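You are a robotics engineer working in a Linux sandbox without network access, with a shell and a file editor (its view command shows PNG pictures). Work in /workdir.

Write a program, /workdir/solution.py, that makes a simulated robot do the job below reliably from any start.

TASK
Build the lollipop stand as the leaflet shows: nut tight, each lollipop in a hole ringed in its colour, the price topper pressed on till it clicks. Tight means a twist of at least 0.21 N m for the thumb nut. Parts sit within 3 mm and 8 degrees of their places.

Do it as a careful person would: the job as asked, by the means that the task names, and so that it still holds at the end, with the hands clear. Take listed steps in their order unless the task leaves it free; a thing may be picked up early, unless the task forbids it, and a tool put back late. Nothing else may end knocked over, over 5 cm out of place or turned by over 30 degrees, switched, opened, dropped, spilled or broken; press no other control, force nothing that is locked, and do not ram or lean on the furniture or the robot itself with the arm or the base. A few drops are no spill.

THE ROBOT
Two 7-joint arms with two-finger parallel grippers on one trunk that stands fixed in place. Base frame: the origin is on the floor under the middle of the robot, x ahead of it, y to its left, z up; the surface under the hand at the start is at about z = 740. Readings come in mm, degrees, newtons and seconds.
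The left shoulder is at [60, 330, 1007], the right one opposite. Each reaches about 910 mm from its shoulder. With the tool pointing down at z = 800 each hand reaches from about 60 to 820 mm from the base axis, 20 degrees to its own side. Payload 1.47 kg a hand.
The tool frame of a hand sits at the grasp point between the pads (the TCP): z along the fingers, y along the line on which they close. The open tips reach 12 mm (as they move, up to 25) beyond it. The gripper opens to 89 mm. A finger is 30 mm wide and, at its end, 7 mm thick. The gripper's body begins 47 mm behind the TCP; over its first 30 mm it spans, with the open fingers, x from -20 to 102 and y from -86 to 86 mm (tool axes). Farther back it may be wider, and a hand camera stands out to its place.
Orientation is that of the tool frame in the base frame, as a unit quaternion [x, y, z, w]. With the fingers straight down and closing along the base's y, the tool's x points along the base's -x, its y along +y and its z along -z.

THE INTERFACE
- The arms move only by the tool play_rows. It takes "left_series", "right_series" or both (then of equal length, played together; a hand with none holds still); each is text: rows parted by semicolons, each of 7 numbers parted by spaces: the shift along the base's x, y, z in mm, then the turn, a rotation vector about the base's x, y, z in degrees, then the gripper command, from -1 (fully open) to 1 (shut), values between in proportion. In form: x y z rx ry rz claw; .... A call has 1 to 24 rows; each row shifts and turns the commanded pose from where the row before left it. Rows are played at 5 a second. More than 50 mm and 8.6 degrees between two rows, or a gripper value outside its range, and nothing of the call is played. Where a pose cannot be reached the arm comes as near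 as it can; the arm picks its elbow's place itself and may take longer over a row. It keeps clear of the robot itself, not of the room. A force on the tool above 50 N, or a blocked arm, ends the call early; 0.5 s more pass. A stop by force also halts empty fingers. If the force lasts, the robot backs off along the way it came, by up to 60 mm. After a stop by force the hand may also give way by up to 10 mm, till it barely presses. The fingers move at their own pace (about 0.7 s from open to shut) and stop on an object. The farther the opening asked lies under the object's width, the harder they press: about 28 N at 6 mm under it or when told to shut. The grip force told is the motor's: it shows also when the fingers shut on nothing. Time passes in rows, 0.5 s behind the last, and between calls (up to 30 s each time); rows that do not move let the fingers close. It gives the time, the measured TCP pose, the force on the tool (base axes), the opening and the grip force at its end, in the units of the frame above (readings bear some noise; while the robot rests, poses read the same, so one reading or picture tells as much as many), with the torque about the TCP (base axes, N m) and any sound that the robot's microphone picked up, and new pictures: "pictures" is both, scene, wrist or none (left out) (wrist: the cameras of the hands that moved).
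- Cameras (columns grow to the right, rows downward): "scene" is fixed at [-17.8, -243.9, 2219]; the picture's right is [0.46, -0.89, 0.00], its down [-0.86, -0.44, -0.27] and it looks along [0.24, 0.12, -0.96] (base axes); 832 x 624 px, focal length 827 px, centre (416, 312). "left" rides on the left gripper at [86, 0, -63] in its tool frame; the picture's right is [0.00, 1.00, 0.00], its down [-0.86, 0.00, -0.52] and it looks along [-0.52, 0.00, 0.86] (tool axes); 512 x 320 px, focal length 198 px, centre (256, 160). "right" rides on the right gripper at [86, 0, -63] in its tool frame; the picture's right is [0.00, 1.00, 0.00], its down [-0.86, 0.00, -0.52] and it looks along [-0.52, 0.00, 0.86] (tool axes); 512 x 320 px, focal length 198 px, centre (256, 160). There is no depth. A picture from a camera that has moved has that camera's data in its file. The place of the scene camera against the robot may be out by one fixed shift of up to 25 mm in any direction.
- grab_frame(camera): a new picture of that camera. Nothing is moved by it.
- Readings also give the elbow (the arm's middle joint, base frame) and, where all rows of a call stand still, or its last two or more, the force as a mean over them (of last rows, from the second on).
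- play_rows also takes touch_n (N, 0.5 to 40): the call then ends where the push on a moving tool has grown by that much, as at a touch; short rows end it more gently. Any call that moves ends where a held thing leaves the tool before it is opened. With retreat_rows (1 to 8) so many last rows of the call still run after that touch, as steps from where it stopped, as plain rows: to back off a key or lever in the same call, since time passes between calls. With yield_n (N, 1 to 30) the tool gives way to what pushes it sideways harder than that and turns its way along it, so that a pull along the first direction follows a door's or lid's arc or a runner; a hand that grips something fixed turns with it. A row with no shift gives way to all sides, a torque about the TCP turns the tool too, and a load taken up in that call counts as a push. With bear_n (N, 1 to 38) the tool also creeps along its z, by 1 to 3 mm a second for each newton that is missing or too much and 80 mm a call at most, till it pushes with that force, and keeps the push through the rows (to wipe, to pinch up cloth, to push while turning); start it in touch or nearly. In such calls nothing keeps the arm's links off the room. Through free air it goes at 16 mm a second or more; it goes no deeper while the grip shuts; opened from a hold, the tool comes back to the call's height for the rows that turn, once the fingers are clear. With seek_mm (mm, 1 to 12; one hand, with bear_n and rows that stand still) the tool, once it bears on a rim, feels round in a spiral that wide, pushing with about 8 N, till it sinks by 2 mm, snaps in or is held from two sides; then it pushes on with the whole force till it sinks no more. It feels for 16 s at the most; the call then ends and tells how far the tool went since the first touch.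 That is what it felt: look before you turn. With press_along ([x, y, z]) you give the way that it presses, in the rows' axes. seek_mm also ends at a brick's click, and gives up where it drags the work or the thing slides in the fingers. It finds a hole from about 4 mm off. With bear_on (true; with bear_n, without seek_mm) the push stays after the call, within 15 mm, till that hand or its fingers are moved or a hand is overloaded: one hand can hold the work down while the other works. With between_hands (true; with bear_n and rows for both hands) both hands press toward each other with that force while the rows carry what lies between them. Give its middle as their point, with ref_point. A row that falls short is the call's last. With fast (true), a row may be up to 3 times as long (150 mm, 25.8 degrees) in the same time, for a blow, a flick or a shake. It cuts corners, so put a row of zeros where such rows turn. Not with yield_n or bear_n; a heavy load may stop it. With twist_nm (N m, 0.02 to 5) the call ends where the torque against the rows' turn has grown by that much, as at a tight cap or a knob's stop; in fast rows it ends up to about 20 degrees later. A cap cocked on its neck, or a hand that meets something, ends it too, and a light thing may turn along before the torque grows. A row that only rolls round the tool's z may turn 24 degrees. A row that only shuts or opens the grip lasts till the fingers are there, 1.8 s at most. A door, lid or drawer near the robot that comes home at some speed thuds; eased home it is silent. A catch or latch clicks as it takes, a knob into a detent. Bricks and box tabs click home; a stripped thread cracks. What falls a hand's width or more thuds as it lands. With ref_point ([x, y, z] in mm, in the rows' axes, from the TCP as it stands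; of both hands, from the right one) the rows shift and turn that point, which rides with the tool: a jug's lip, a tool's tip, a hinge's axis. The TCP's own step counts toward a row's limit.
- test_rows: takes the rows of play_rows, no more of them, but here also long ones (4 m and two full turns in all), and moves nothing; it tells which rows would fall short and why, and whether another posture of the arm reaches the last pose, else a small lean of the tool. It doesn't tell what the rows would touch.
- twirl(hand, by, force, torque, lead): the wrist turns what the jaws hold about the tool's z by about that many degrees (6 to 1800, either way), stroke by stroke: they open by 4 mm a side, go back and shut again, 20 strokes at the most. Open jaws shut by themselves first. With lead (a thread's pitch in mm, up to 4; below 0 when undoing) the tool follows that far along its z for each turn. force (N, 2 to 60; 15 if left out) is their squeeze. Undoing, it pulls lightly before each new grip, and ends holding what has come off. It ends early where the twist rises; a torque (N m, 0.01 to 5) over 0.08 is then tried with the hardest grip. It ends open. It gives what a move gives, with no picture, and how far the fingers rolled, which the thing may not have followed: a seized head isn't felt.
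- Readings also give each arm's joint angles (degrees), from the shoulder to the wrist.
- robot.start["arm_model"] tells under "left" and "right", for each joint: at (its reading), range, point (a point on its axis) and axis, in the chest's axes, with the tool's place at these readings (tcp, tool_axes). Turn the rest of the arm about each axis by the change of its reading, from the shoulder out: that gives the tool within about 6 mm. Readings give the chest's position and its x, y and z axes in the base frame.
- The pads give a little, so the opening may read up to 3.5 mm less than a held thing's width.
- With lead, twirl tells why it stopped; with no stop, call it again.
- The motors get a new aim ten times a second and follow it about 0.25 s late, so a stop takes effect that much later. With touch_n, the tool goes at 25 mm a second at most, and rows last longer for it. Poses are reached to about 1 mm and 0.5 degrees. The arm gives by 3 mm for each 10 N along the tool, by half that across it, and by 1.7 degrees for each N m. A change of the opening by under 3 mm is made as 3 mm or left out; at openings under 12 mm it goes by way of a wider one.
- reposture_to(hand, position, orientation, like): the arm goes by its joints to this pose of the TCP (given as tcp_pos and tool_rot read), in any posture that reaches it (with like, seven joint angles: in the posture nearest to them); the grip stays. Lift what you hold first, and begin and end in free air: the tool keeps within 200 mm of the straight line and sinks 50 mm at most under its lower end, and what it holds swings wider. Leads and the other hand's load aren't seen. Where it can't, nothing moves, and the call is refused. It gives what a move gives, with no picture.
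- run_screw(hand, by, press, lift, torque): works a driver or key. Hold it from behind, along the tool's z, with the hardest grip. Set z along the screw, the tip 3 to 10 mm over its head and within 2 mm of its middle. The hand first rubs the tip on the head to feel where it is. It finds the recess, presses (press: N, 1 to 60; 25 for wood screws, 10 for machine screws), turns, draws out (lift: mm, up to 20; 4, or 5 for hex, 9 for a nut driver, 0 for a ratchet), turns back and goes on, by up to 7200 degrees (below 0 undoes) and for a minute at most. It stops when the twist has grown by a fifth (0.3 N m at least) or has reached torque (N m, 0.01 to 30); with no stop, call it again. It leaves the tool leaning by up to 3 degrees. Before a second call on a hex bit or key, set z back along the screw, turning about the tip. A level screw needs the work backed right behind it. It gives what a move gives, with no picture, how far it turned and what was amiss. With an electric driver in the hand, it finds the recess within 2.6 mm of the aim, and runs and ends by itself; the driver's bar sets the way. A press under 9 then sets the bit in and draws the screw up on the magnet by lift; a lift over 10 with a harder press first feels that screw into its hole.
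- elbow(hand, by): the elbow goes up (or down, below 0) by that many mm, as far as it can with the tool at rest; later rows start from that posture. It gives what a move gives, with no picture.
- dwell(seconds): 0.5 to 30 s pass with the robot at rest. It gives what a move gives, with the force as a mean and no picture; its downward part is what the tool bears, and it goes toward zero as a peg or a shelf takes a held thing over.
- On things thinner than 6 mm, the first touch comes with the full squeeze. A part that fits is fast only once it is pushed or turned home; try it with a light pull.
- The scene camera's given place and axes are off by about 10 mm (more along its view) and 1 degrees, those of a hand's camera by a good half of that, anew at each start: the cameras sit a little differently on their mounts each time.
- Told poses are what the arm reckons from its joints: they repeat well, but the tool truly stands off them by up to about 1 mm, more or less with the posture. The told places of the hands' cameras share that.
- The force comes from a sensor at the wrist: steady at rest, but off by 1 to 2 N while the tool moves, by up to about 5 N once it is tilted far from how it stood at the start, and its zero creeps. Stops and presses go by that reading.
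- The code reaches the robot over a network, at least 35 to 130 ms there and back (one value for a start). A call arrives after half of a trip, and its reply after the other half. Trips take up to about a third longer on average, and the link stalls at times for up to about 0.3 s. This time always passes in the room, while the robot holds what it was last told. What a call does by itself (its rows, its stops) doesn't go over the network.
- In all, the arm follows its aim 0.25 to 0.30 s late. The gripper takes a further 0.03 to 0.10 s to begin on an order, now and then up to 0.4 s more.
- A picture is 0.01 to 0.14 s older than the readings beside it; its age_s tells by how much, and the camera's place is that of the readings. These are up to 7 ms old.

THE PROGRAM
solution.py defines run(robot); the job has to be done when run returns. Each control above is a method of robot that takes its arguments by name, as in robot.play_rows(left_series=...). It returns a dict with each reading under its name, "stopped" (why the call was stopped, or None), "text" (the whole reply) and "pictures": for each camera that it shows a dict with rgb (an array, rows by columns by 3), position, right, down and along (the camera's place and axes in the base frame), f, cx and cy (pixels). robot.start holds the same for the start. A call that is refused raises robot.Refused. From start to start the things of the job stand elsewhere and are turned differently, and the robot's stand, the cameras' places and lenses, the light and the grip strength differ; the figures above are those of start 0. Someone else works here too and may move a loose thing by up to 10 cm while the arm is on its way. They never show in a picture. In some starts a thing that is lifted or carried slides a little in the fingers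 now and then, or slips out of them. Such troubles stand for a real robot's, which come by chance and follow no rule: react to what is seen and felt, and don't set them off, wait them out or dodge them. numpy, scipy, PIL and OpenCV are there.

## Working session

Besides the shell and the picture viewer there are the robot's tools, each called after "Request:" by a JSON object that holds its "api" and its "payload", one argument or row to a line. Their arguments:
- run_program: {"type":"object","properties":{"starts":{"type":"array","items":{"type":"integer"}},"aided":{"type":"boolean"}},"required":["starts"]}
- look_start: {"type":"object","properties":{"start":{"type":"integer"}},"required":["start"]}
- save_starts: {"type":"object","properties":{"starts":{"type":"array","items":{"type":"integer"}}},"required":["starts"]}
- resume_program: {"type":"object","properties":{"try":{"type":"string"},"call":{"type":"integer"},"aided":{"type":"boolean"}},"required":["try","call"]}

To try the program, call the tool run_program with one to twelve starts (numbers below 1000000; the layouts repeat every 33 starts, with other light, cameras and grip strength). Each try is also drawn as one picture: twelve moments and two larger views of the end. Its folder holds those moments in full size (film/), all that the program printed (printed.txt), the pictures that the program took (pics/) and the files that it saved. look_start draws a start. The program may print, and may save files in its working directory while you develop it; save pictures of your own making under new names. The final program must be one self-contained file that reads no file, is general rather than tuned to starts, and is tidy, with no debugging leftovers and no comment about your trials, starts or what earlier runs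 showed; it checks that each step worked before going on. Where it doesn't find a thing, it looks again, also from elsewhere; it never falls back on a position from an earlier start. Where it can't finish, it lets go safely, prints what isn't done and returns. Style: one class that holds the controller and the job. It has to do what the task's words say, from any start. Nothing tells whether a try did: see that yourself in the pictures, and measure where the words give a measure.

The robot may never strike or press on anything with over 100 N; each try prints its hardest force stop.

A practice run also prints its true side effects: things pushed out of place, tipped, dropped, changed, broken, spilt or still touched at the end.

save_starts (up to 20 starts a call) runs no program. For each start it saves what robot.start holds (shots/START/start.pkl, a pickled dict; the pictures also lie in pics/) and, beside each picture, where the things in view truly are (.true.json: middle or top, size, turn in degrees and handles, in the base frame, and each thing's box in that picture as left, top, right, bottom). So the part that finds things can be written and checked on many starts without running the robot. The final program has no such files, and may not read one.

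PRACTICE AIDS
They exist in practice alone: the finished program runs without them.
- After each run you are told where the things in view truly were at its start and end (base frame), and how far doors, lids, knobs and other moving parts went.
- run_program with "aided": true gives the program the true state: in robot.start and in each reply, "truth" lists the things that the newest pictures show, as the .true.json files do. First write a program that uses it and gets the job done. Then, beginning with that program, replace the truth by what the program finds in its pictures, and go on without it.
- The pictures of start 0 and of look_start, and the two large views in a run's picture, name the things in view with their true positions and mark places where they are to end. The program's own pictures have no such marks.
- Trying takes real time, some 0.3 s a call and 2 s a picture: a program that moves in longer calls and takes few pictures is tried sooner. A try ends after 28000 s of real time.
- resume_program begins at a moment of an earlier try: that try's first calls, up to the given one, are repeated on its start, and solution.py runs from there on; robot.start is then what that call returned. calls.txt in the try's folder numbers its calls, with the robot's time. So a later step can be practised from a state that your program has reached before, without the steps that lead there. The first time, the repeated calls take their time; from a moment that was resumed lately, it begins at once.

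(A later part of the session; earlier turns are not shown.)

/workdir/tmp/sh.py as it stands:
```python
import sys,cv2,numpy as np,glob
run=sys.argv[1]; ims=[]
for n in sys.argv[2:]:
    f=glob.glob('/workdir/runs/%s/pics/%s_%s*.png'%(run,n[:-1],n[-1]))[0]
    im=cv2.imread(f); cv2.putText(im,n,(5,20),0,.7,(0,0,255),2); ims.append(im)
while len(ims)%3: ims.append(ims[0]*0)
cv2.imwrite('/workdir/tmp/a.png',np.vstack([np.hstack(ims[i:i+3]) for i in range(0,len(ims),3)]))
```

```bash
cd /workdir; wc -l runs/038_start128/calls.txt; grep -n twirl runs/038_start128/calls.txt; sed -n 196,226p runs/038_start128/calls.txt; cat runs/040_start128/printed.txt | head -30 | cut -c1-250
```

```text
831 runs/038_start128/calls.txt
198:198 442.4 s twirl
199:199 504.4 s twirl
200:200 539.3 s twirl
196 378.1 s play_rows
197 379.7 s play_rows
198 442.4 s twirl
199 504.4 s twirl
200 539.3 s twirl
201 540.5 s play_rows
202 543.1 s test_rows
203 547.8 s play_rows
204 549.0 s elbow
205 549.7 s test_rows
206 550.1 s test_rows
207 555.1 s play_rows
208 556.2 s play_rows
209 557.1 s play_rows
210 559.1 s play_rows
211 560.4 s play_rows
212 561.4 s play_rows
213 562.6 s play_rows
214 563.2 s test_rows
215 567.7 s play_rows
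216 567.8 s test_rows
217 571.3 s play_rows
218 573.2 s play_rows
219 574.0 s play_rows
220 576.1 s play_rows
221 577.7 s play_rows
222 578.8 s play_rows
223 580.0 s play_rows
224 580.9 s elbow
225 581.1 s test_rows
226 584.8 s play_rows
t: 627.5
left_tcp_pos: [461.0, -39.3, 921.4]
left_tool_rot: [0.665, 0.658, -0.25, 0.25]
left_ft_force: [0.1, 0.2, 0.0]
left_moment: [-0.02, 0.02, -0.03]
left_finger_gap: 44.9
left_gripper_force: 0.0
left_joint angles: [3.7, 8.1, 31.2, 125.8, 56.3, 36.0, 79.4]
left_elbow: [144.1, 297.0, 1290.9]
right_tcp_pos: [460.7, -91.3, 891.9]
right_tool_rot: [0.663, 0.662, 0.247, -0.248]
right_ft_force: [0.3, -0.1, -0.8]
right_moment: [0.08, 0.02, 0.0]
right_finger_gap: 4.1
right_gripper_force: 25.2
right_joint angles: [-15.8, 1.4, 33.1, 136.0, 58.6, 46.3, -116.4]
right_elbow: [117.0, -316.1, 1299.1]
left joints allow a turn about the tool's z of: [340.0, -90.0]
chest position: [-0.0, 0.2, 1007.0]
chest axes: [[1.0, 0.0, 0.0], [0.0, 1.0, 0.0], [0.0, 0.0, 1.0]]
left {'name': 'red lollipop', 'centre': [636.0, -289.0, 767.0], 'size': [25.0, 25.0, 95.0], 'yaw': 2.0, 'tilt': 70, 'foot_top_z': [736.0, 798.0]}
left {'name': 'red lollipop', 'centre': [460.0, -73.0, 883.0], 'size': [25.0, 25.0, 95.0], 'yaw': 179.0, 'tilt': 41, 'foot_top_z': [839.0, 927.0]}
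left {'name': 'red lollipop', 'centre': [757.0, -389.0, 748.0], 'size': [25.0, 25.0, 95.0], 'yaw': -125.0, 'tilt': 83, 'foot_top_z': [729.0, 767.0]}
left {'name': 'red lollipop', 'centre': [597.0, 130.0, 829.0], 'size': [25.0, 25.0, 95.0], 'yaw': 89.0, 'tilt': 4, 'foot_top_z': [781.0, 878.0]}
left {'name': 'green lollipop', 'centre': [724.0, -431.0, 748.0], 'size': [25.0, 25.0, 95.0], 'yaw': -47.0, 'tilt': 83, 'foot_top_z': [729.0, 767.0]}
left {'name': 'green lollipop', 'centre': [744.0, -93.0, 748.0], 'size': [25.0, 25.0, 95.0], 'yaw': -14.0, 'tilt': 83, 'foot_top_z': [729.0, 767.0]}
left {'name': 'green lollipop', 'centre': [645.0, -50.0, 748.0], 'size': [25.0, 25.0, 95.0], 'yaw': 2.0, 'tilt': 83, 'foot_top_z': [729.0, 767.0]}
left {'name': 'green lollipop', 'centre': [585.0, -259.0, 748.0], 'size': [25.0, 25.0, 95.0], 'yaw': 72.0, 'tilt': 83, 'foot_top_z': [729.0, 767.0]}
left {'name': 'yellow lollipop', 'centre': [748.0, -313.0, 748.0], 'size': [25.0, 25.0, 95.0], 'yaw': 139.0, 'tilt': 83, 'foot_top_z': [729.0, 767.0]}
left {'name': 'yellow lollipop', 'centre': [97.0, -139.0, 54.0], 'size': [25.0, 25.0, 95.0], 'yaw': -2.0, 'tilt': 83, 'foot_top_z': [32.0, 76.0]}
```

```bash
cd /workdir; cat > solution.py <<'E'
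def show(robot, tag):
    r = robot.grab_frame(camera="left")
    print(tag, r["t"], r["left_tcp_pos"], r["left_tool_rot"], r["left_finger_gap"], r["left_ft_force"])
    for t in r.get("truth", []):
        if "lolli" in t["name"] and t["centre"][0] < 560 and -150 < t["centre"][1]: print("  ", t["name"], t["centre"], t["yaw"], t["tilt"])
def run(robot):
    show(robot, "down")
    robot.play_rows(left_series="0 0 0 0 0 0 1")
    show(robot, "shut")
    show(robot, "shut")
    robot.play_rows(left_series="0 0 6 0 0 0 1; 0 0 6 0 0 0 1")
    show(robot, "up")
    robot.dwell(seconds=1)
    show(robot, "up")
E
```

```text
(no output)
```

Request:
{"api": "resume_program", "payload": {
  "try": "038_start128",
  "call": 210,
  "aided": true
}}

```text
start 128: the program crashed; ended at 559 s after 1 calls; force stops 0; side effects: none; picture: runs/041_start128/film.png
truly, at the start (base frame, mm): stand foot middle [521.0, 117.0, 828.0], turned -81.0 degrees; large tier middle [708.0, 526.0, 761.0], turned -173.0 degrees; small tier middle [483.0, 425.0, 759.0], turned 20.0 degrees; spacer middle [566.0, 580.0, 751.0], turned 7.0 degrees; spacer middle [509.0, 271.0, 751.0], turned 171.0 degrees; collar middle [806.0, 314.0, 744.0], turned 105.0 degrees; red lollipop middle [636.0, -289.0, 767.0], turned 2.0 degrees; red lollipop middle [625.0, -418.0, 748.0], turned 89.0 degrees; red lollipop middle [757.0, -389.0, 748.0], turned -125.0 degrees; red lollipop middle [536.0, -62.0, 748.0], turned -140.0 degrees; green lollipop middle [724.0, -431.0, 748.0], turned -47.0 degrees; green lollipop middle [744.0, -93.0, 748.0], turned -14.0 degrees; green lollipop middle [645.0, -50.0, 748.0], turned 2.0 degrees; green lollipop middle [585.0, -259.0, 748.0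], turned 72.0 degrees; yellow lollipop middle [748.0, -313.0, 748.0], turned 139.0 degrees; yellow lollipop middle [462.0, -54.0, 748.0], turned 92.0 degrees
truly, at the end (base frame, mm): stand foot middle [521.0, 118.0, 828.0], turned -82.0 degrees; large tier middle [521.0, 117.0, 799.0], turned -171.0 degrees; small tier middle [521.0, 117.0, 861.0], turned 8.0 degrees; red lollipop middle [636.0, -289.0, 767.0], turned 2.0 degrees; red lollipop middle [625.0, -418.0, 748.0], turned 89.0 degrees; red lollipop middle [757.0, -389.0, 748.0], turned -125.0 degrees; red lollipop middle [536.0, -62.0, 748.0], turned -140.0 degrees; green lollipop middle [724.0, -431.0, 748.0], turned -47.0 degrees; green lollipop middle [744.0, -93.0, 748.0], turned -14.0 degrees; green lollipop middle [645.0, -50.0, 748.0], turned 2.0 degrees; green lollipop middle [585.0, -259.0, 748.0], turned 72.0 degrees; yellow lollipop middle [748.0, -313.0, 748.0], turned 139.0 degrees; yellow lollipop middle [462.0, -54.0, 748.0], turned 92.0 degrees; yellow lollipop middle [480.0, -218.0, 748.0], turned -143.0 degrees; yellow lollipop middle [339.0, -189.0, 746.0], turned 54.0 degrees; thumb nut middle [521.0, 118.0, 896.0], turned 56.0 degrees
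Traceback (most recent call last):
  File "solution.py", line 7, in run
    show(robot, "down")
    ~~~~^^^^^^^^^^^^^^^
  File "solution.py", line 3, in show
    print(tag, r["t"], r["left_tcp_pos"], r["left_tool_rot"], r["left_finger_gap"], r["left_ft_force"])
               ~^^^^^
KeyError: 't'
```

```bash
cd /workdir; cat > solution.py <<'E'
def show(robot, tag, s):
    r = robot.grab_frame(camera="left")
    print(tag, s["t"], s["left_tcp_pos"], s["left_tool_rot"], s["left_finger_gap"], s["left_ft_force"])
    for t in r.get("truth", []):
        if "lolli" in t["name"] and t["centre"][0] < 560 and -150 < t["centre"][1]: print("  ", t["name"], t["centre"], t["yaw"], t["tilt"])
def run(robot):
    show(robot, "down", robot.start)
    s = robot.play_rows(left_series="0 0 0 0 0 0 1")
    show(robot, "shut", s)
    show(robot, "shut", s)
    s = robot.play_rows(left_series="0 0 6 0 0 0 1; 0 0 6 0 0 0 1")
    show(robot, "up", s)
    s = robot.dwell(seconds=1)
    show(robot, "up", s)
E
```

```text
(no output)
```

Request:
{"api": "resume_program", "payload": {
  "try": "038_start128",
  "call": 210,
  "aided": true
}}

```text
start 128: the program ran to its end; ended at 563 s after 8 calls; force stops 0; side effects: lolly lemon on the floor; lolly cherry is still touched; picture: runs/042_start128/film.png
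truly, at the start (base frame, mm): stand foot middle [521.0, 117.0, 828.0], turned -81.0 degrees; large tier middle [708.0, 526.0, 761.0], turned -173.0 degrees; small tier middle [483.0, 425.0, 759.0], turned 20.0 degrees; spacer middle [566.0, 580.0, 751.0], turned 7.0 degrees; spacer middle [509.0, 271.0, 751.0], turned 171.0 degrees; collar middle [806.0, 314.0, 744.0], turned 105.0 degrees; red lollipop middle [636.0, -289.0, 767.0], turned 2.0 degrees; red lollipop middle [625.0, -418.0, 748.0], turned 89.0 degrees; red lollipop middle [757.0, -389.0, 748.0], turned -125.0 degrees; red lollipop middle [536.0, -62.0, 748.0], turned -140.0 degrees; green lollipop middle [724.0, -431.0, 748.0], turned -47.0 degrees; green lollipop middle [744.0, -93.0, 748.0], turned -14.0 degrees; green lollipop middle [645.0, -50.0, 748.0], turned 2.0 degrees; green lollipop middle [585.0, -259.0, 748.0], turned 72.0 degrees; yellow lollipop middle [748.0, -313.0, 748.0], turned 139.0 degrees; yellow lollipop middle [462.0, -54.0, 748.0], turned 92.0 degrees
truly, at the end (base frame, mm): stand foot middle [521.0, 118.0, 828.0], turned -82.0 degrees; large tier middle [521.0, 117.0, 799.0], turned -171.0 degrees; small tier middle [521.0, 117.0, 861.0], turned 8.0 degrees; red lollipop middle [636.0, -289.0, 767.0], turned 2.0 degrees; red lollipop middle [625.0, -418.0, 748.0], turned 89.0 degrees; red lollipop middle [757.0, -389.0, 748.0], turned -125.0 degrees; red lollipop middle [535.0, -63.0, 760.0], turned -140.0 degrees; green lollipop middle [724.0, -431.0, 748.0], turned -47.0 degrees; green lollipop middle [744.0, -93.0, 748.0], turned -14.0 degrees; green lollipop middle [645.0, -50.0, 748.0], turned 2.0 degrees; green lollipop middle [585.0, -259.0, 748.0], turned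 72.0 degrees; yellow lollipop middle [748.0, -313.0, 748.0], turned 139.0 degrees; yellow lollipop middle [290.0, -205.0, 8.0], turned -173.0 degrees; yellow lollipop middle [480.0, -218.0, 748.0], turned -143.0 degrees; yellow lollipop middle [339.0, -189.0, 746.0], turned 54.0 degrees; thumb nut middle [521.0, 118.0, 896.0], turned 56.0 degrees
down 559.1 [540.8, -68.8, 766.6] [0.906, -0.423, 0.0, -0.003] 26.0 [0.9, 0.4, 0.2]
   red lollipop [536.0, -62.0, 748.0] -140.0 83
   yellow lollipop [462.0, -54.0, 748.0] 92.0 83
shut 560.4 [540.8, -68.8, 766.7] [0.907, -0.422, 0.0, -0.003] 4.1 [0.8, 0.5, 0.1]
   red lollipop [536.0, -63.0, 748.0] -140.0 83
   yellow lollipop [409.0, -110.0, 748.0] -167.0 83
shut 560.4 [540.8, -68.8, 766.7] [0.907, -0.422, 0.0, -0.003] 4.1 [0.8, 0.5, 0.1]
   red lollipop [536.0, -63.0, 748.0] -140.0 83
   yellow lollipop [401.0, -111.0, 748.0] -166.0 83
up 561.6 [540.7, -68.8, 779.1] [0.907, -0.422, -0.001, -0.002] 4.1 [0.8, 0.0, -0.1]
   red lollipop [535.0, -63.0, 760.0] -140.0 83
   yellow lollipop [304.0, -67.0, 449.0] 129.0 45
up 563.3 [540.7, -68.7, 778.8] [0.907, -0.422, 0.0, -0.003] 4.1 [0.6, 0.0, -0.1]
   red lollipop [535.0, -63.0, 760.0] -140.0 83
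```

```bash
cd /workdir; ls runs/042_start128/pics; python - <<'E'
import cv2,glob,numpy as np
F=sorted(glob.glob('/workdir/runs/042_start128/pics/*left.png'))[:4]
ims=[cv2.resize(cv2.imread(f),None,fx=1.5,fy=1.5) for f in F]
cv2.imwrite('/workdir/tmp/a.png',np.vstack([np.hstack(ims[:2]),np.hstack(ims[2:4])]))
E
cat src/e_planning.py
```

```text
249_left.json
249_left.png
251_left.json
251_left.png
252_left.json
252_left.png
254_left.json
254_left.png
256_left.json
256_left.png


# ---------------------------------------------------------------- planning

HOVER = 75.0
# How far over a part's base the finger tips keep: clear of a tier's plate, and of the collar once the nut is down.
TIP_HEIGHTS = {"spacer": 2, "large tier": 20, "small tier": 20, "collar": 2, "nut": 5}
SIGN_WIDTH = 4.5
STANDING_LEANS = (0, -10, -20)


def compose(pose, local):
    return pose[0] + pose[1] @ local[0], pose[1] @ local[1]


def inverse(pose):
    return -pose[0] @ pose[1], pose[1].T


def pose_of(thing):
    return thing.place, thing.rot


def put(thing, pose):
    return altered(thing, place=pose[0], rot=pose[1])


def raised(pose, height):
    return pose[0] + height * UP, pose[1]


def backed(pose, distance):
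    return pose[0] - distance * pose[1][:, 2], pose[1]


def clearance(pose, gap, solid):
    """How far the gripper keeps from a solid, up to 30 mm."""
    local = (solid[:, :3] - pose[0]) @ pose[1]
    near = np.all((local > vec(-95, -120, -295)) & (local < vec(150, 120, 65)), 1)
    low, high = gripper_boxes(gap).transpose(1, 0, 2)
    outside = np.maximum(np.maximum(low - local[near, None], local[near, None] - high), 0)
    return np.min(norm(outside) - solid[near, 3:], initial=30.0)


def arm_clearance(arm, joints, solid):
    """How far the forearm and the wrist keep from a solid, for each row of joint angles."""
    place, rot, points, axes = forward(arm, np.radians(joints))
    tall = solid[solid[:, 2] > TABLE + 90]
    if not len(tall):
        return np.full(len(joints), np.inf)
    elbow, wrist, wrist_axis = points[:, 3], points[:, 5], axes[:, 5]
    bones = [np.linspace(elbow, wrist + side * wrist_axis, 12) for side in (-45, 0, 45)]
    bones.append(np.linspace(wrist, place - 200 * rot[:, :, 2], 4))
    away, nearest = cKDTree(tall[:, :3]).query(np.concatenate(bones))
    return (away - tall[nearest, 3]).min(0) - 52


def gripper_corners(gap):
    return np.concatenate([box_corners(low, high) for low, high in gripper_boxes(gap)])


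def gripper_solid(pose, gap):
    points = [np.stack(np.meshgrid(*(np.linspace(a, b, int((b - a) / 12) + 2) for a, b in zip(low, high))), -1).reshape(-1, 3)
              for low, high in gripper_boxes(gap)]
    return placed(beads(np.concatenate(points)), *pose)


def above(pose, gaps, floor):
    """The pose, raised as far as it takes to keep the gripper over a floor at these openings."""
    lowest = pose[0][2] + min((gripper_corners(gap) @ pose[1][2]).min() for gap in gaps)
    return raised(pose, max(floor - lowest, 0.0))


def tightness(room, wanted=8.0, least=1.5):
    """The cost of having only so much room."""
    return np.where(room < least, np.inf, 6 * (np.maximum(wanted - room, 0) / wanted) ** 2)


def reach_costs(arm, poses, solid, lift=0.0):
    """What it costs an arm to take each of some poses, and to stand that much higher."""
    places, rots = (np.array(part) for part in zip(*poses))
    joints, costs = postures(arm, places, rots)
    able = np.flatnonzero(np.isfinite(costs))
    if len(able):
        costs[able] += tightness(arm_clearance(arm, joints[able], solid), 30, 5)
        if lift:
            costs[able] = np.maximum(costs[able], postures(arm, places[able] + lift * UP, rots[able])[1])
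    return costs


def descent_room(pose, opening, width, solid):
    """The least room that the gripper has as it comes straight down to a pose and closes."""
    solid = solid[norm(solid[:, :2] - pose[0][:2]) < 300]
    room = min(clearance(pose, gap, solid) for gap in (opening, (opening + width) / 2, width))
    for height in (8, 18, 30, 50, 75, 110, 150):
        if room > 0 and pose[0][2] + height < solid[:, 2].max(initial=0) + 60:
            room = min(room, clearance(raised(pose, height), opening, solid))
    return room


def make_grasp(pose, opening, width, cost, **more):
    return SimpleNamespace(pose=pose, opening=opening, width=width, cost=cost, **more)


def upright_grip(kind, place, yaw, lean):
    """The tool's pose round an upright part whose origin is at a place."""
    rot = tool_axes(yaw, lean)
    floor = place[2] + TIP_HEIGHTS[kind]
    pad = vec(max(lean / 3, -8) if lean <= 0 else 1, 0, 24)
    return above((vec(place[0], place[1], floor - 20) - rot @ pad, rot), [30], floor)


def upright_grasps(thing, leans):
    width = 32.0 if thing.kind in ("large tier", "small tier", "collar") else 29.7
    return [make_grasp(upright_grip(thing.kind, thing.place, yaw, lean), opening, width, cost + 0.5 * rank, yaw=yaw, lean=lean)
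            for rank, lean in enumerate(leans) for yaw in range(0, 360, 10) for opening, cost in ((50, 0), (40, 1.5))
            if not tipped(thing)]


def crosswise_poses(thing, along, depth, gaps):
    """Tool poses, each with a cost, that close across a lying thing's axis at a point along it."""
    way = thing.rot[:, 2]
    for yaw in azimuth(way) + vec(0, 180):
        for lean in (0, 12, -12, 24, -24, 36, -36):
            for roll in (0, 8, -8, 16, -16):
                rot = turn(roll * way) @ tool_axes(yaw, lean)
                pose = above((thing.place + along * way - (25 - depth) * rot[:, 2], rot), gaps, TABLE + 1.5)
                yield pose, (np.degrees(np.arcsin(way @ rot[:, 2])) / 22) ** 2 + (lean / 30) ** 2 + (roll / 10) ** 2


def stick_grasps(thing):
    grasps, own = [], placed(thing.solid[:4], *pose_of(thing))
    stick = thing.place + np.arange(25, STICK)[:, None] * thing.rot[:, 2]
    for along, dear in ((43, 0.0), (53, 0.6), (63, 1.5)):
        for opening, depth, narrow in ((26, 14, 0.0), (16, 9, 2.0)):
            for pose, cost in crosswise_poses(thing, along, depth, (opening, 4)):
                local = (stick - pose[0]) @ pose[1]
                bite = np.sum((np.abs(local[:, 0]) < 14) & (local[:, 2] < 23))
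                if bite >= 10 and np.abs(local[int(along) - 25, 1]) < opening / 2 - 4.5 and clearance(pose, 4, own) > 0.5:
                    grasps.append(make_grasp(pose, opening, 4.0, cost + dear + narrow + (28 - bite) / 8))
    return grasps


def head_grasps(thing):
    grasps = []
    for yaw in azimuth(thing.rot[:, 2]) + np.array([0, 15, -15, 30, -30])[:, None] + vec(0, 180):
        for side in yaw:
            for lean in (0, 15, -15, 30, -30, 45, -45):
                for roll in (0, 15, -15, 28, -28):
                    rot = tool_axes(side, lean) @ turn(roll * EX)
                    pose = above((thing.place - 15 * rot[:, 2], rot), (38, 25), TABLE + 1.5)
                    x, y, z = (thing.place - pose[0]) @ rot
                    if z < 21 and abs(x) < 9 and abs(y) < 3:
                        grasps.append(make_grasp(pose, 38, 2 * HEAD, 2 + (lean / 30) ** 2 + (roll / 15) ** 2))
    return grasps


def socket_grasps(thing):
    sign = placed(thing.solid[thing.solid[:, 2] > 40], *pose_of(thing))
    return [make_grasp(pose, opening, 25.0, cost + narrow) for opening, narrow in ((44, 0.0), (35, 1.5))
            for pose, cost in crosswise_poses(thing, 7, 11, (opening, 25))
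            if ((thing.place + 7 * thing.rot[:, 2] - pose[0]) @ pose[1])[2] < 21 and clearance(pose, 25, sign) > 4]


def stem_grasps(thing):
    ends = placed(thing.solid[thing.solid[:, 3] < 4], *pose_of(thing))
    return [make_grasp(pose, 22, 8.0, cost + 3) for along in (29, 33) for depth in (6, 3)
            for pose, cost in crosswise_poses(thing, along, depth, (22, 8))
            if ((thing.place + along * thing.rot[:, 2] - pose[0]) @ pose[1])[2] < 23
            and min(clearance(pose, gap, ends) for gap in (22, 8)) > 1]


def sign_grasps(thing):
    """Grasps from above on the sign of a topper that stands."""
    return [make_grasp(compose(pose_of(thing), taking), 30, SIGN_WIDTH, 0.0, lean=lean)
            for lean in STANDING_LEANS for taking in taking_poses(thing.kind, None, lean)]


def rim_grasps(thing):
    """Grasps across a part that lies on its rim; the more they lean, the nearer to upright they can set it."""
    radius, height = SLEEVES[thing.kind]
    return [make_grasp(pose, 2 * radius + 14, 2 * radius, 4 * pose[1][2, 2] ** 4)
            for pose, _ in crosswise_poses(thing, height / 2, 8, (2 * radius + 14, 2 * radius)) if abs(pose[1][2, 1]) < 0.01]


def lengthwise_grasps(thing):
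    """Grasps that need no room beside a lying thing: they close along its head or socket, one finger over its stem."""
    way, level = thing.rot[:, 2], heading(azimuth(thing.rot[:, 2]))
    if thing.kind == "topper":
        middle, width, opening, least, slopes, skews = 7, 14.0, 26, -7, [np.degrees(np.arcsin(way[2]))], [0]
    else:
        middle, width, opening, least, slopes, skews = 0, 2 * HEAD, 33, -3.8, (20, 14, 7, 0), (0, 15, -15, 35, -35)
    centre, grasps = thing.place + middle * way, []
    stem = placed(thing.solid[thing.solid[:, 3] > 0][1:], *pose_of(thing))
    for slope, skew, side, lean in product(slopes, skews, (90, -90), (0, 12, -12, 24, -24)):
        rot = turn(slope * np.cross(level, UP)) @ tool_axes(azimuth(way) + side + skew, lean)
        for aside in (0, 7, -7):
            for bite in np.arange(4, least, -1.0):
                pose = centre - rot @ vec(aside, 0, tip_reach(width) - bite), rot
                if above(pose, [opening], TABLE + 1.5)[0][2] == pose[0][2] and clearance(pose, width, stem) > 0.4:
                    grasps.append(make_grasp(pose, opening, width, 5 + (4 - bite) / 2 + abs(lean) / 20 + abs(aside) / 10))
                    break
    return grasps


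def all_grasps(thing):
    """Every way of taking a thing that serves to move it."""
    if thing.kind in COLOURS:
        return stick_grasps(thing) + head_grasps(thing) + lengthwise_grasps(thing)
    if thing.kind == "topper":
        return sign_grasps(thing) if on_socket(thing) else socket_grasps(thing) + stem_grasps(thing) + lengthwise_grasps(thing)
    return rim_grasps(thing) if tipped(thing) else upright_grasps(thing, (0, -12, 15, -24, 30, -35, 42))


def best_grasp(arms, grasps, solid, sequel=lambda hand, grasp: (0.0, None), limit=np.inf):
    """The cheapest grasp that a hand can reach and has room for, or None.

    The sequel gives the cost of what follows a grasp, and the plan for it."""
    if not grasps:
        return None
    options = [(cost + grasp.cost, hand, grasp) for hand, arm in arms.items()
               for cost, grasp in zip(reach_costs(arm, [g.pose for g in grasps], solid, HOVER), grasps)]
    best = None
    for cost, hand, grasp in sorted(options, key=lambda option: option[0]):
        if cost >= limit:
            break
        later, plan = sequel(hand, grasp)
        if cost + later < limit:
            cost += later + tightness(descent_room(grasp.pose, grasp.opening, grasp.width, solid))
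            if cost < limit:
                best, limit = altered(grasp, hand=hand, cost=float(cost), plan=plan), cost
    return best


def delivery_costs(arm, poses, gap, solid, lift):
    """What it costs an arm to bring a thing down to each of some tool poses and to open there."""
    costs = reach_costs(arm, poses, solid, lift)
    for k in np.flatnonzero(np.isfinite(costs)):
        costs[k] += tightness(min(clearance(raised(poses[k], height), gap, solid) for height in (0, 25)))
    return costs


def blindness(poses, targets, solid):
    """The cost of how nearly the view from each tool pose's camera to its target is blocked."""
    eyes = np.array([place + rot @ CAMERA for place, rot in poses])
    rays = targets + np.arange(30, 150, 5.0)[:, None, None] * unit(eyes - targets)
    away, nearest = cKDTree(solid[:, :3]).query(rays)
    return tightness((away - solid[nearest, 3]).min(0), 18, 9)


def axial_grip(kind, lean):
    """A lollipop's or the topper's pose in the hand that sets it upright with this lean of the tool."""
    rot = turn(lean * EY)
    if kind == "topper":
        return 10 * UP + SIGN * rot[:, 2], rot @ turn(180 * EY)
    return 15 * UP, rot


def taking_poses(kind, giving, lean):
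    """The poses in which the second hand may take a thing from the first; all in the thing's frame."""
    if kind == "topper":
        turns = [np.eye(3), turn(180 * UP)]
    else:
        turns = [frame(UP, giving[1][:, 2])]
    return [compose((0 * UP, rot), inverse(axial_grip(kind, lean))) for rot in turns]


def passing_room(giving, opening, taking):
    """The room between two grippers that hold one thing, as the second comes on and the first opens."""
    first = gripper_solid(giving, opening)
    return min(clearance(backed(taking, distance), 45, first) for distance in (0, 30))


def meeting(arms, giver, held, taking, solid):
    """The giving hand's pose at which both arms meet most easily, low over a free part of the table."""
    taker, taking = OTHER[giver], compose(pose_of(held), taking)
    pair = frame(UP + taking[1][:, 2], UP - taking[1][:, 2])
    options = [(vec(x, y, z), skew) for x in (340, 400, 460, 520) for y in range(-250, 301, 50)
               for z in (860, 910, 970, 1040) for skew in (0, 25, -25)]
    rots = {skew: frame(-UP, heading(skew - 90 * SIDE[giver])) @ pair.T for skew in (0, 25, -25)}
    poses = [(middle - rots[skew] @ held.place, rots[skew]) for middle, skew in options]
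    costs = np.array([(z - 860) / 90 + ((x - 460) / 80) ** 2 + (y / 300) ** 2 + abs(skew) / 40 for (x, y, z), skew in options])
    costs += reach_costs(arms[giver], poses, solid) + reach_costs(arms[taker], [compose(p, taking) for p in poses], solid)
    tree, best, limit = cKDTree(solid[:, :3]), None, np.inf
    for k in np.argsort(costs):
        if costs[k] >= limit:
            break
        carried = solid_of([put(held, compose(poses[k], pose_of(held)))])[:, :3]
        tools = [poses[k], compose(poses[k], taking)]
        room = min(tree.query(carried)[0].min() - 20, *(clearance(tool, 45, solid) for tool in tools),
                   *(tool[0][2] + (gripper_corners(45) @ tool[1][2]).min() - TABLE for tool in tools),
                   *(tree.query(backed(tool, WRIST)[0])[0] - 125 for tool in tools))
        under = solid[norm(solid[:, :2] - options[k][0][:2]) < 70, 2].max(initial=TABLE) - TABLE
        cost = costs[k] + tightness(room, 30, 12) + min(under / 25, 3)
        if cost < limit:
            best, limit = poses[k], cost
    return best


def at_rest(thing):
    """A thing as it lies once it is let go on the bare table."""
    way = thing.rot[:, 2]
    if thing.kind in LYING and not on_socket(thing):
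        return put(thing, (vec(*thing.place[:2], TABLE + HEAD), swing(way, directions(azimuth(way), RESTING)[0]) @ thing.rot))
    return make_thing(thing.kind, vec(*solid_of([thing])[:, :2].mean(0), TABLE), swing(way, UP) @ thing.rot)


def setting_down(held, tool, gap):
    """The tool's height and axes at which what it holds comes nearest to rest on the table.

    A part comes to stand, and so does the topper if it is held by its sign."""
    if held.kind in LYING and held.width != SIGN_WIDTH:
        rots = [tool_axes(0, lean) for lean in sorted(range(-69, 46, 3), key=abs)] + [tool[1]]
    else:
        rots = [min((tool_axes(0, lean) for lean in range(-58, 43)), key=lambda rot: -abs(rot[2] @ held.rot[:, 2]))]
    load, options = solid_of([held]), []
    for rank, rot in enumerate(rots):
        heights = load[:, :3] @ rot[2]
        lowest = min((heights - load[:, 3]).min(), (gripper_corners(min(gap, held.width)) @ rot[2]).min() - 0.5)
        options.append((heights.mean() - lowest + 0.1 * rank, TABLE - lowest, rot))
    return min(options, key=lambda option: option[0])[1:]


def free_spot(arms, hand, users, held, tool, gap, solid, axis):
    """The tool's pose that lays a held thing on a free spot, away from the stand's axis and in the users' easy reach."""
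    height, rot = setting_down(held, tool, gap)
    body = placed(solid_of([held]), 0 * UP, rot)
    middle = (body[:, :3].min(0) + body[:, :3].max(0)) / 2 * vec(1, 1, 0)
    size = norm(body[:, :2] - middle[:2]).max()
    spots = grid_points(vec(330 + min(size, 70), -480), vec(700, 700), 20, height).reshape(-1, 3)
    costs = tightness(cKDTree(solid[:, :2]).query(spots[:, :2])[0] - size, 60, 10) + norm(spots - tool[0]) / 400
    costs += tightness(norm(spots[:, :2] - axis[:2]) - size - 92, 110, 30)
    for user in users:
        far = norm(spots[:, :2] - arms[user].points[0, :2])
        costs += (np.maximum(far - 560, 0) / 70) ** 2 + (np.maximum(330 - far, 0) / 60) ** 2 + 30 * (far > 690)
    best, limit = None, np.inf
    for k in np.argsort(costs)[:200]:
        if costs[k] < limit:
            poses = [(spots[k] - spin @ middle, spin @ rot) for spin in turn(np.arange(0, 360, 20.0)[:, None] * UP)]
            retaking = [(vec(*spots[k, :2], TABLE + 26), tool_axes(yaw)) for yaw in (0, 180)]
            total = costs[k] + delivery_costs(arms[hand], poses, gap, solid, HOVER)
            total += sum(min(reach_costs(arms[user], retaking, solid).min(), 20) for user in users)
            if total.min() < limit:
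                best, limit = poses[total.argmin()], total.min()
    return best


def viewpoints(arm, target, distance, count, solid):
    """Tool poses, in the order to take them, from which the hand's camera looks at a target from several sides."""
    options = [(yaw, lean) for lean in (0, -15, -30) for yaw in range(0, 360, 10)]
    poses = []
    for yaw, lean in options:
        rot = tool_axes(yaw, lean)
        aside = 25 * (-1) ** (yaw // 10)
        poses.append((target - rot @ (CAMERA + aside * EY + distance * vec(-0.52, 0, 0.86)), rot))
    yaws, leans = np.array(options).T
    costs = 3 * reach_costs(arm, poses, solid) - leans / 10
    for k in np.flatnonzero(np.isfinite(costs)):
        costs[k] += tightness(clearance(poses[k], FULL_GAP, solid), 25, 12)
    chosen = []
    while len(chosen) < count and np.isfinite(costs.min()):
        chosen.append(costs.argmin())
        apart_by = yaws - yaws[chosen[-1]]
        costs += 5 * np.exp(-(wrap(apart_by) / 45) ** 2) + 1.5 * np.exp(-(wrap(apart_by, 90) / 12) ** 2)
        costs[chosen[-1]] = np.inf
    return sorted((poses[k] for k in chosen), key=lambda pose: postures(arm, *pose)[0][0, 6])
```

View /workdir/tmp/a.png

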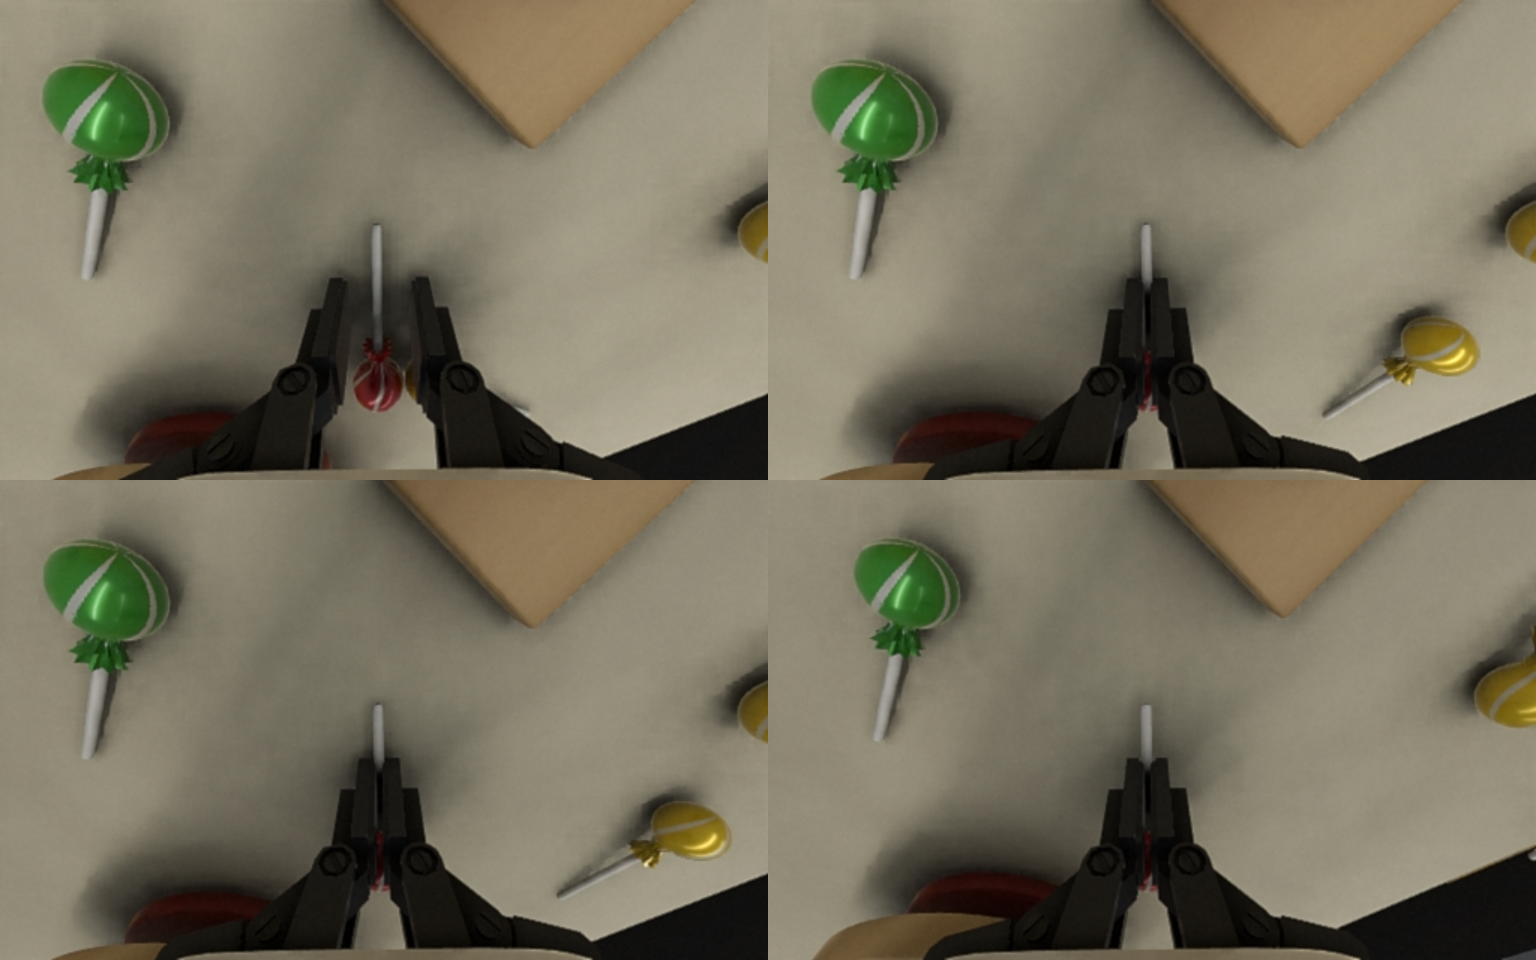

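```bash
cd /workdir; cat runs/038_start99/printed.txt; wc -l runs/038_start99/calls.txt; ls runs/038_start99/pics | grep png | tr '\n' ' ' | cut -c1500-3600; echo; awk '{print $1,$2,$4}' runs/038_start99/calls.txt | sed -n 505,600p | tr '\n' ';'; python tmp/sh.py 038_start99 586l 586r 604l 604r 605l 605r
```

```text
Setback: the red has slipped out of the right hand.
Setback: the green has slipped out of the right hand.
Setback: the yellow has slipped out of the left hand.
Setback: no yellow is to be seen.
Setback: no yellow is to be seen.
Setback: no yellow is to be seen.
Setback: no yellow is to be seen.
Setback: no yellow is to be seen.
Setback: no yellow is to be seen.
Setback: no yellow is to be seen.
Setback: no yellow is to be seen.
Stopping: no yellow is to be seen.
Not done: stand 1 yellow lollipop(s); press the topper on.
896 runs/038_start99/calls.txt
28_right.png 529_left.png 529_right.png 531_left.png 531_right.png 532_left.png 532_right.png 533_left.png 533_right.png 534_left.png 534_right.png 538_right.png 549_left.png 549_right.png 563_left.png 564_left.png 570_left.png 575_right.png 586_left.png 586_right.png 604_left.png 604_right.png 605_left.png 605_right.png 606_left.png 606_right.png 607_left.png 607_right.png 608_left.png 608_right.png 609_left.png 609_right.png 610_left.png 610_right.png 611_left.png 611_right.png 612_left.png 612_right.png 613_left.png 613_right.png 614_left.png 614_right.png 615_left.png 615_right.png 616_left.png 616_right.png 618_left.png 618_right.png 619_left.png 619_right.png 620_left.png 620_right.png 621_left.png 621_right.png 622_left.png 622_right.png 628_right.png 642_left.png 642_right.png 658_left.png 659_left.png 666_left.png 671_right.png 683_left.png 683_right.png 697_left.png 698_left.png 704_left.png 708_left.png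 726_right.png 739_left.png 739_right.png 749_left.png 750_left.png 755_left.png 762_left.png 762_right.png 763_left.png 763_right.png 764_left.png 764_right.png 765_left.png 765_right.png 766_left.png 766_right.png 767_left.png 767_right.png 769_left.png 769_right.png 770_left.png 770_right.png 771_left.png 771_right.png 772_left.png 772_right.png 773_left.png 773_right.png 774_left.png 774_right.png 775_left.png 775_right.png 776_left.png 776_right.png 777_left.png 777_right.png 778_left.png 778_right.png 779_left.png 779_right.png 780_left.png 780_right.png 790_left.png 790_right.png 791_left.png 791_right.png 792_left.png 792_right.png 793_left.png 793_right.png 794_left.png 794_right.png 795_left.png 795_right.png 796_left.png 796_right.png 797_left.png 797_right.png 799_left.png 799_right.png 800_left.png 800_right.png 801_left.png 801_right.png 802_left.png 802_right.png 803_left.png 803_right.png 804_left.png 804_right.png 805_left.png 805_right.png 806_left.png 806_right.png 807_left.png 807_right.png 808_left.png 808_right.png 818_left.png 818_right.png 819_left.png 819_right.png 820_left.png 820_right.png 821_left.png 821_right.png 822_left.png 

505 1024.9 play_rows;506 1025.9 play_rows;507 1027.4 play_rows;508 1028.7 elbow;509 1028.9 test_rows;510 1033.7 play_rows;511 1035.0 elbow;512 1035.6 test_rows;513 1035.8 test_rows;514 1041.3 play_rows;515 1044.3 play_rows;516 1045.7 play_rows;517 1046.6 play_rows;518 1047.7 play_rows;519 1048.8 play_rows;520 1051.6 play_rows;521 1052.6 play_rows;522 1054.1 play_rows;523 1057.2 elbow;524 1057.5 test_rows;525 1062.9 play_rows;526 1063.1 test_rows;527 1066.0 play_rows;528 1067.0 play_rows;529 1067.9 play_rows;530 1070.0 play_rows;531 1071.0 play_rows;532 1072.1 play_rows;533 1073.5 play_rows;534 1075.0 test_rows;535 1080.3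 play_rows;536 1080.5 test_rows;537 1083.1 play_rows;538 1084.1 play_rows;539 1085.0 play_rows;540 1087.3 play_rows;541 1088.3 play_rows;542 1089.6 play_rows;543 1091.0 play_rows;544 1092.2 elbow;545 1092.5 test_rows;546 1097.7 play_rows;547 1097.9 test_rows;548 1098.5 test_rows;549 1098.7 test_rows;550 1103.1 play_rows;551 1104.3 play_rows;552 1106.2 play_rows;553 1106.4 test_rows;554 1110.0 play_rows;555 1114.0 play_rows;556 1116.0 play_rows;557 1118.0 play_rows;558 1122.2 play_rows;559 1124.2 play_rows;560 1126.9 play_rows;561 1134.3 play_rows;562 1136.0 play_rows;563 1137.9 play_rows;564 1141.1 play_rows;565 1143.6 play_rows;566 1145.4 play_rows;567 1151.5 play_rows;568 1154.2 play_rows;569 1156.2 play_rows;570 1159.1 play_rows;571 1161.0 play_rows;572 1162.8 play_rows;573 1168.3 elbow;574 1168.5 test_rows;575 1172.4 play_rows;576 1173.3 elbow;577 1174.0 test_rows;578 1178.7 play_rows;579 1179.8 play_rows;580 1180.7 play_rows;581 1182.7 play_rows;582 1184.0 play_rows;583 1185.0 play_rows;584 1186.3 play_rows;585 1187.7 elbow;586 1187.9 test_rows;587 1188.1 test_rows;588 1193.5 play_rows;589 1194.8 play_rows;590 1195.0 test_rows;591 1198.2 play_rows;592 1199.3 play_rows;593 1200.2 play_rows;594 1202.4 play_rows;595 1204.2 play_rows;596 1205.7 play_rows;597 1207.1 play_rows;598 1207.4 test_rows;599 1207.6 test_rows;600 1207.9 test_rows;
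```

View /workdir/tmp/a.png

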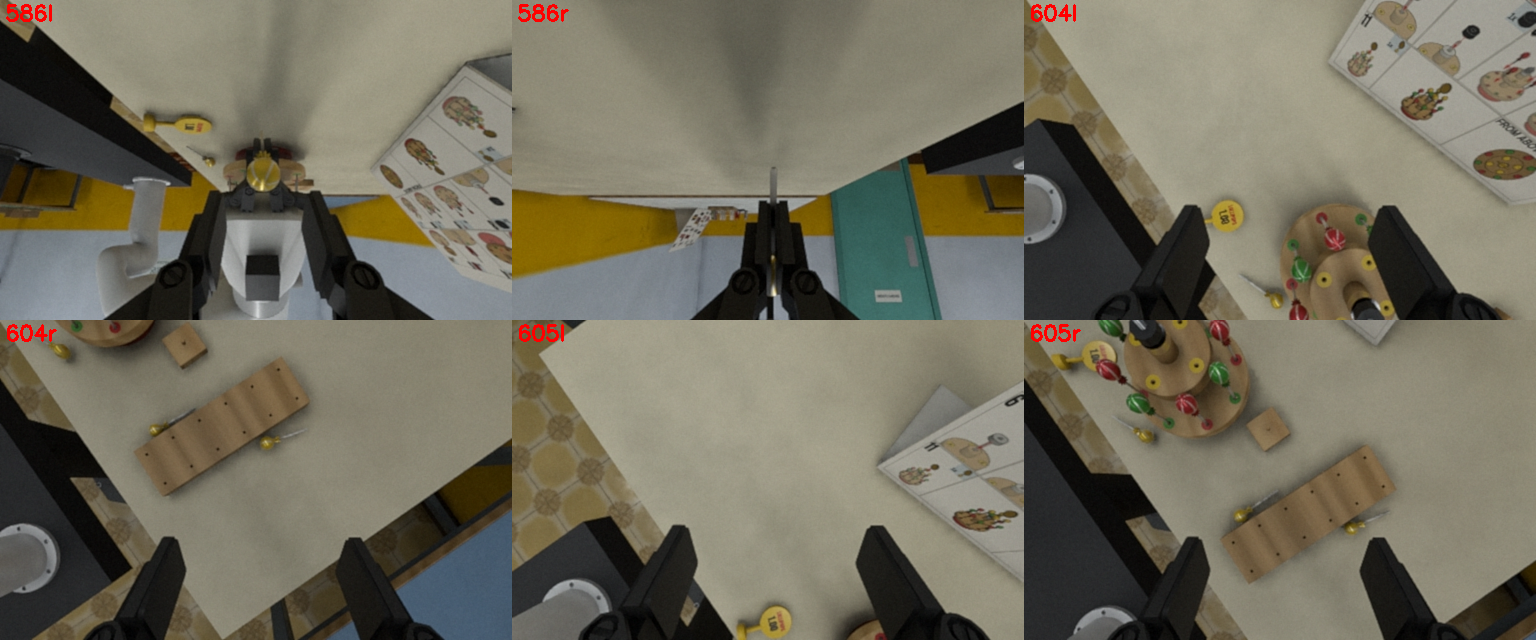

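```bash
cd /workdir; cat > solution.py <<'E'
def run(robot):
    print(robot.start["text"][:700])
    for k in range(3):
        r = robot.grab_frame(camera="scene")
        for t in r.get("truth", []):
            if "yellow" in t["name"]: print("  ", t["name"], t["centre"], t["yaw"], t["tilt"])
        robot.dwell(seconds=0.5)
E
```

```text
(no output)
```

Request:
{"api": "resume_program", "payload": {
  "try": "038_start99",
  "call": 550,
  "aided": true
}}

```text
start 99: the program ran to its end; ended at 1107 s after 6 calls; force stops 0; side effects: lolly lemon on the floor; picture: runs/043_start99/film.png
truly, at the start (base frame, mm): stand foot middle [470.0, -52.0, 828.0], turned 165.0 degrees; large tier middle [512.0, 197.0, 761.0], turned -73.0 degrees; small tier middle [522.0, 471.0, 759.0], turned 68.0 degrees; spacer middle [688.0, 376.0, 751.0], turned 69.0 degrees; spacer middle [437.0, 363.0, 751.0], turned -77.0 degrees; collar middle [356.0, 278.0, 744.0], turned 1.0 degrees; red lollipop middle [489.0, -458.0, 748.0], turned -156.0 degrees; red lollipop middle [361.0, -241.0, 748.0], turned 159.0 degrees; red lollipop middle [599.0, -170.0, 748.0], turned -14.0 degrees; red lollipop middle [735.0, -308.0, 748.0], turned -131.0 degrees; green lollipop middle [461.0, -234.0, 748.0], turned -168.0 degrees; green lollipop middle [537.0, -255.0, 748.0], turned -101.0 degrees; green lollipop middle [317.0, -412.0, 751.0], turned 23.0 degrees; green lollipop middle [623.0, 4.0, 748.0], turned 178.0 degrees; yellow lollipop middle [325.0, -32.0, 748.0], turned -126.0 degrees; yellow lollipop middle [583.0, -423.0, 748.0], turned -104.0 degrees
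truly, at the end (base frame, mm): stand foot middle [469.0, -52.0, 828.0], turned 165.0 degrees; large tier middle [470.0, -51.0, 799.0], turned -104.0 degrees; small tier middle [470.0, -51.0, 861.0], turned 76.0 degrees; spacer middle [470.0, -52.0, 831.0], turned 69.0 degrees; spacer middle [470.0, -51.0, 767.0], turned -77.0 degrees; collar middle [470.0, -52.0, 884.0], turned 1.0 degrees; red lollipop middle [395.0, -32.0, 829.0], turned -97.0 degrees; red lollipop middle [489.0, 23.0, 829.0], turned 166.0 degrees; red lollipop middle [544.0, -71.0, 829.0], turned 79.0 degrees; red lollipop middle [452.0, -126.0, 829.0], turned -14.0 degrees; green lollipop middle [431.0, 15.0, 829.0], turned -150.0 degrees; green lollipop middle [536.0, -9.0, 829.0], turned 120.0 degrees; green lollipop middle [403.0, -90.0, 829.0], turned -117.0 degrees; green lollipop middle [510.0, -117.0, 829.0], turned 13.0 degrees; yellow lollipop middle [325.0, -32.0, 748.0], turned -126.0 degrees; yellow lollipop middle [583.0, -423.0, 748.0], turned -104.0 degrees
t: 1103.1
left_tcp_pos: [453.1, 122.9, 990.1]
left_tool_rot: [0.962, -0.21, 0.036, 0.17]
left_ft_force: [-0.3, 0.5, -0.8]
left_moment: [-0.1, -0.05, 0.03]
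left_finger_gap: 15.2
left_gripper_force: 0.1
left_joint angles: [-9.1, -11.9, 26.6, 127.1, 28.4, 60.6, -20.9]
left_elbow: [49.0, 303.9, 1302.8]
right_tcp_pos: [311.2, -559.1, 1039.6]
right_tool_rot: [0.953, -0.302, -0.001, 0.001]
right_ft_force: [0.1, -0.7, -0.2]
right_moment: [0.12, 0.02, 0.03]
right_finger_gap: 26.0
right_gripper_force: 0.1
right_joint angles: [-9.4, -30.8, -25.9, 130.4, -13.3, 78.2, 5.8]
right_elbow: [-51.9, -334.9, 1283.0]
left joints allow a turn about the tool's z of: [160.0, -200.0]
chest position: [0.0, -0.2, 1006
   yellow lollipop [325.0, -32.0, 748.0] -126.0 83
   yellow lollipop [583.0, -423.0, 748.0] -104.0 83
   yellow lollipop [325.0, -32.0, 748.0] -126.0 83
   yellow lollipop [583.0, -423.0, 748.0] -104.0 83
   yellow lollipop [325.0, -32.0, 748.0] -126.0 83
   yellow lollipop [583.0, -423.0, 748.0] -104.0 83
```

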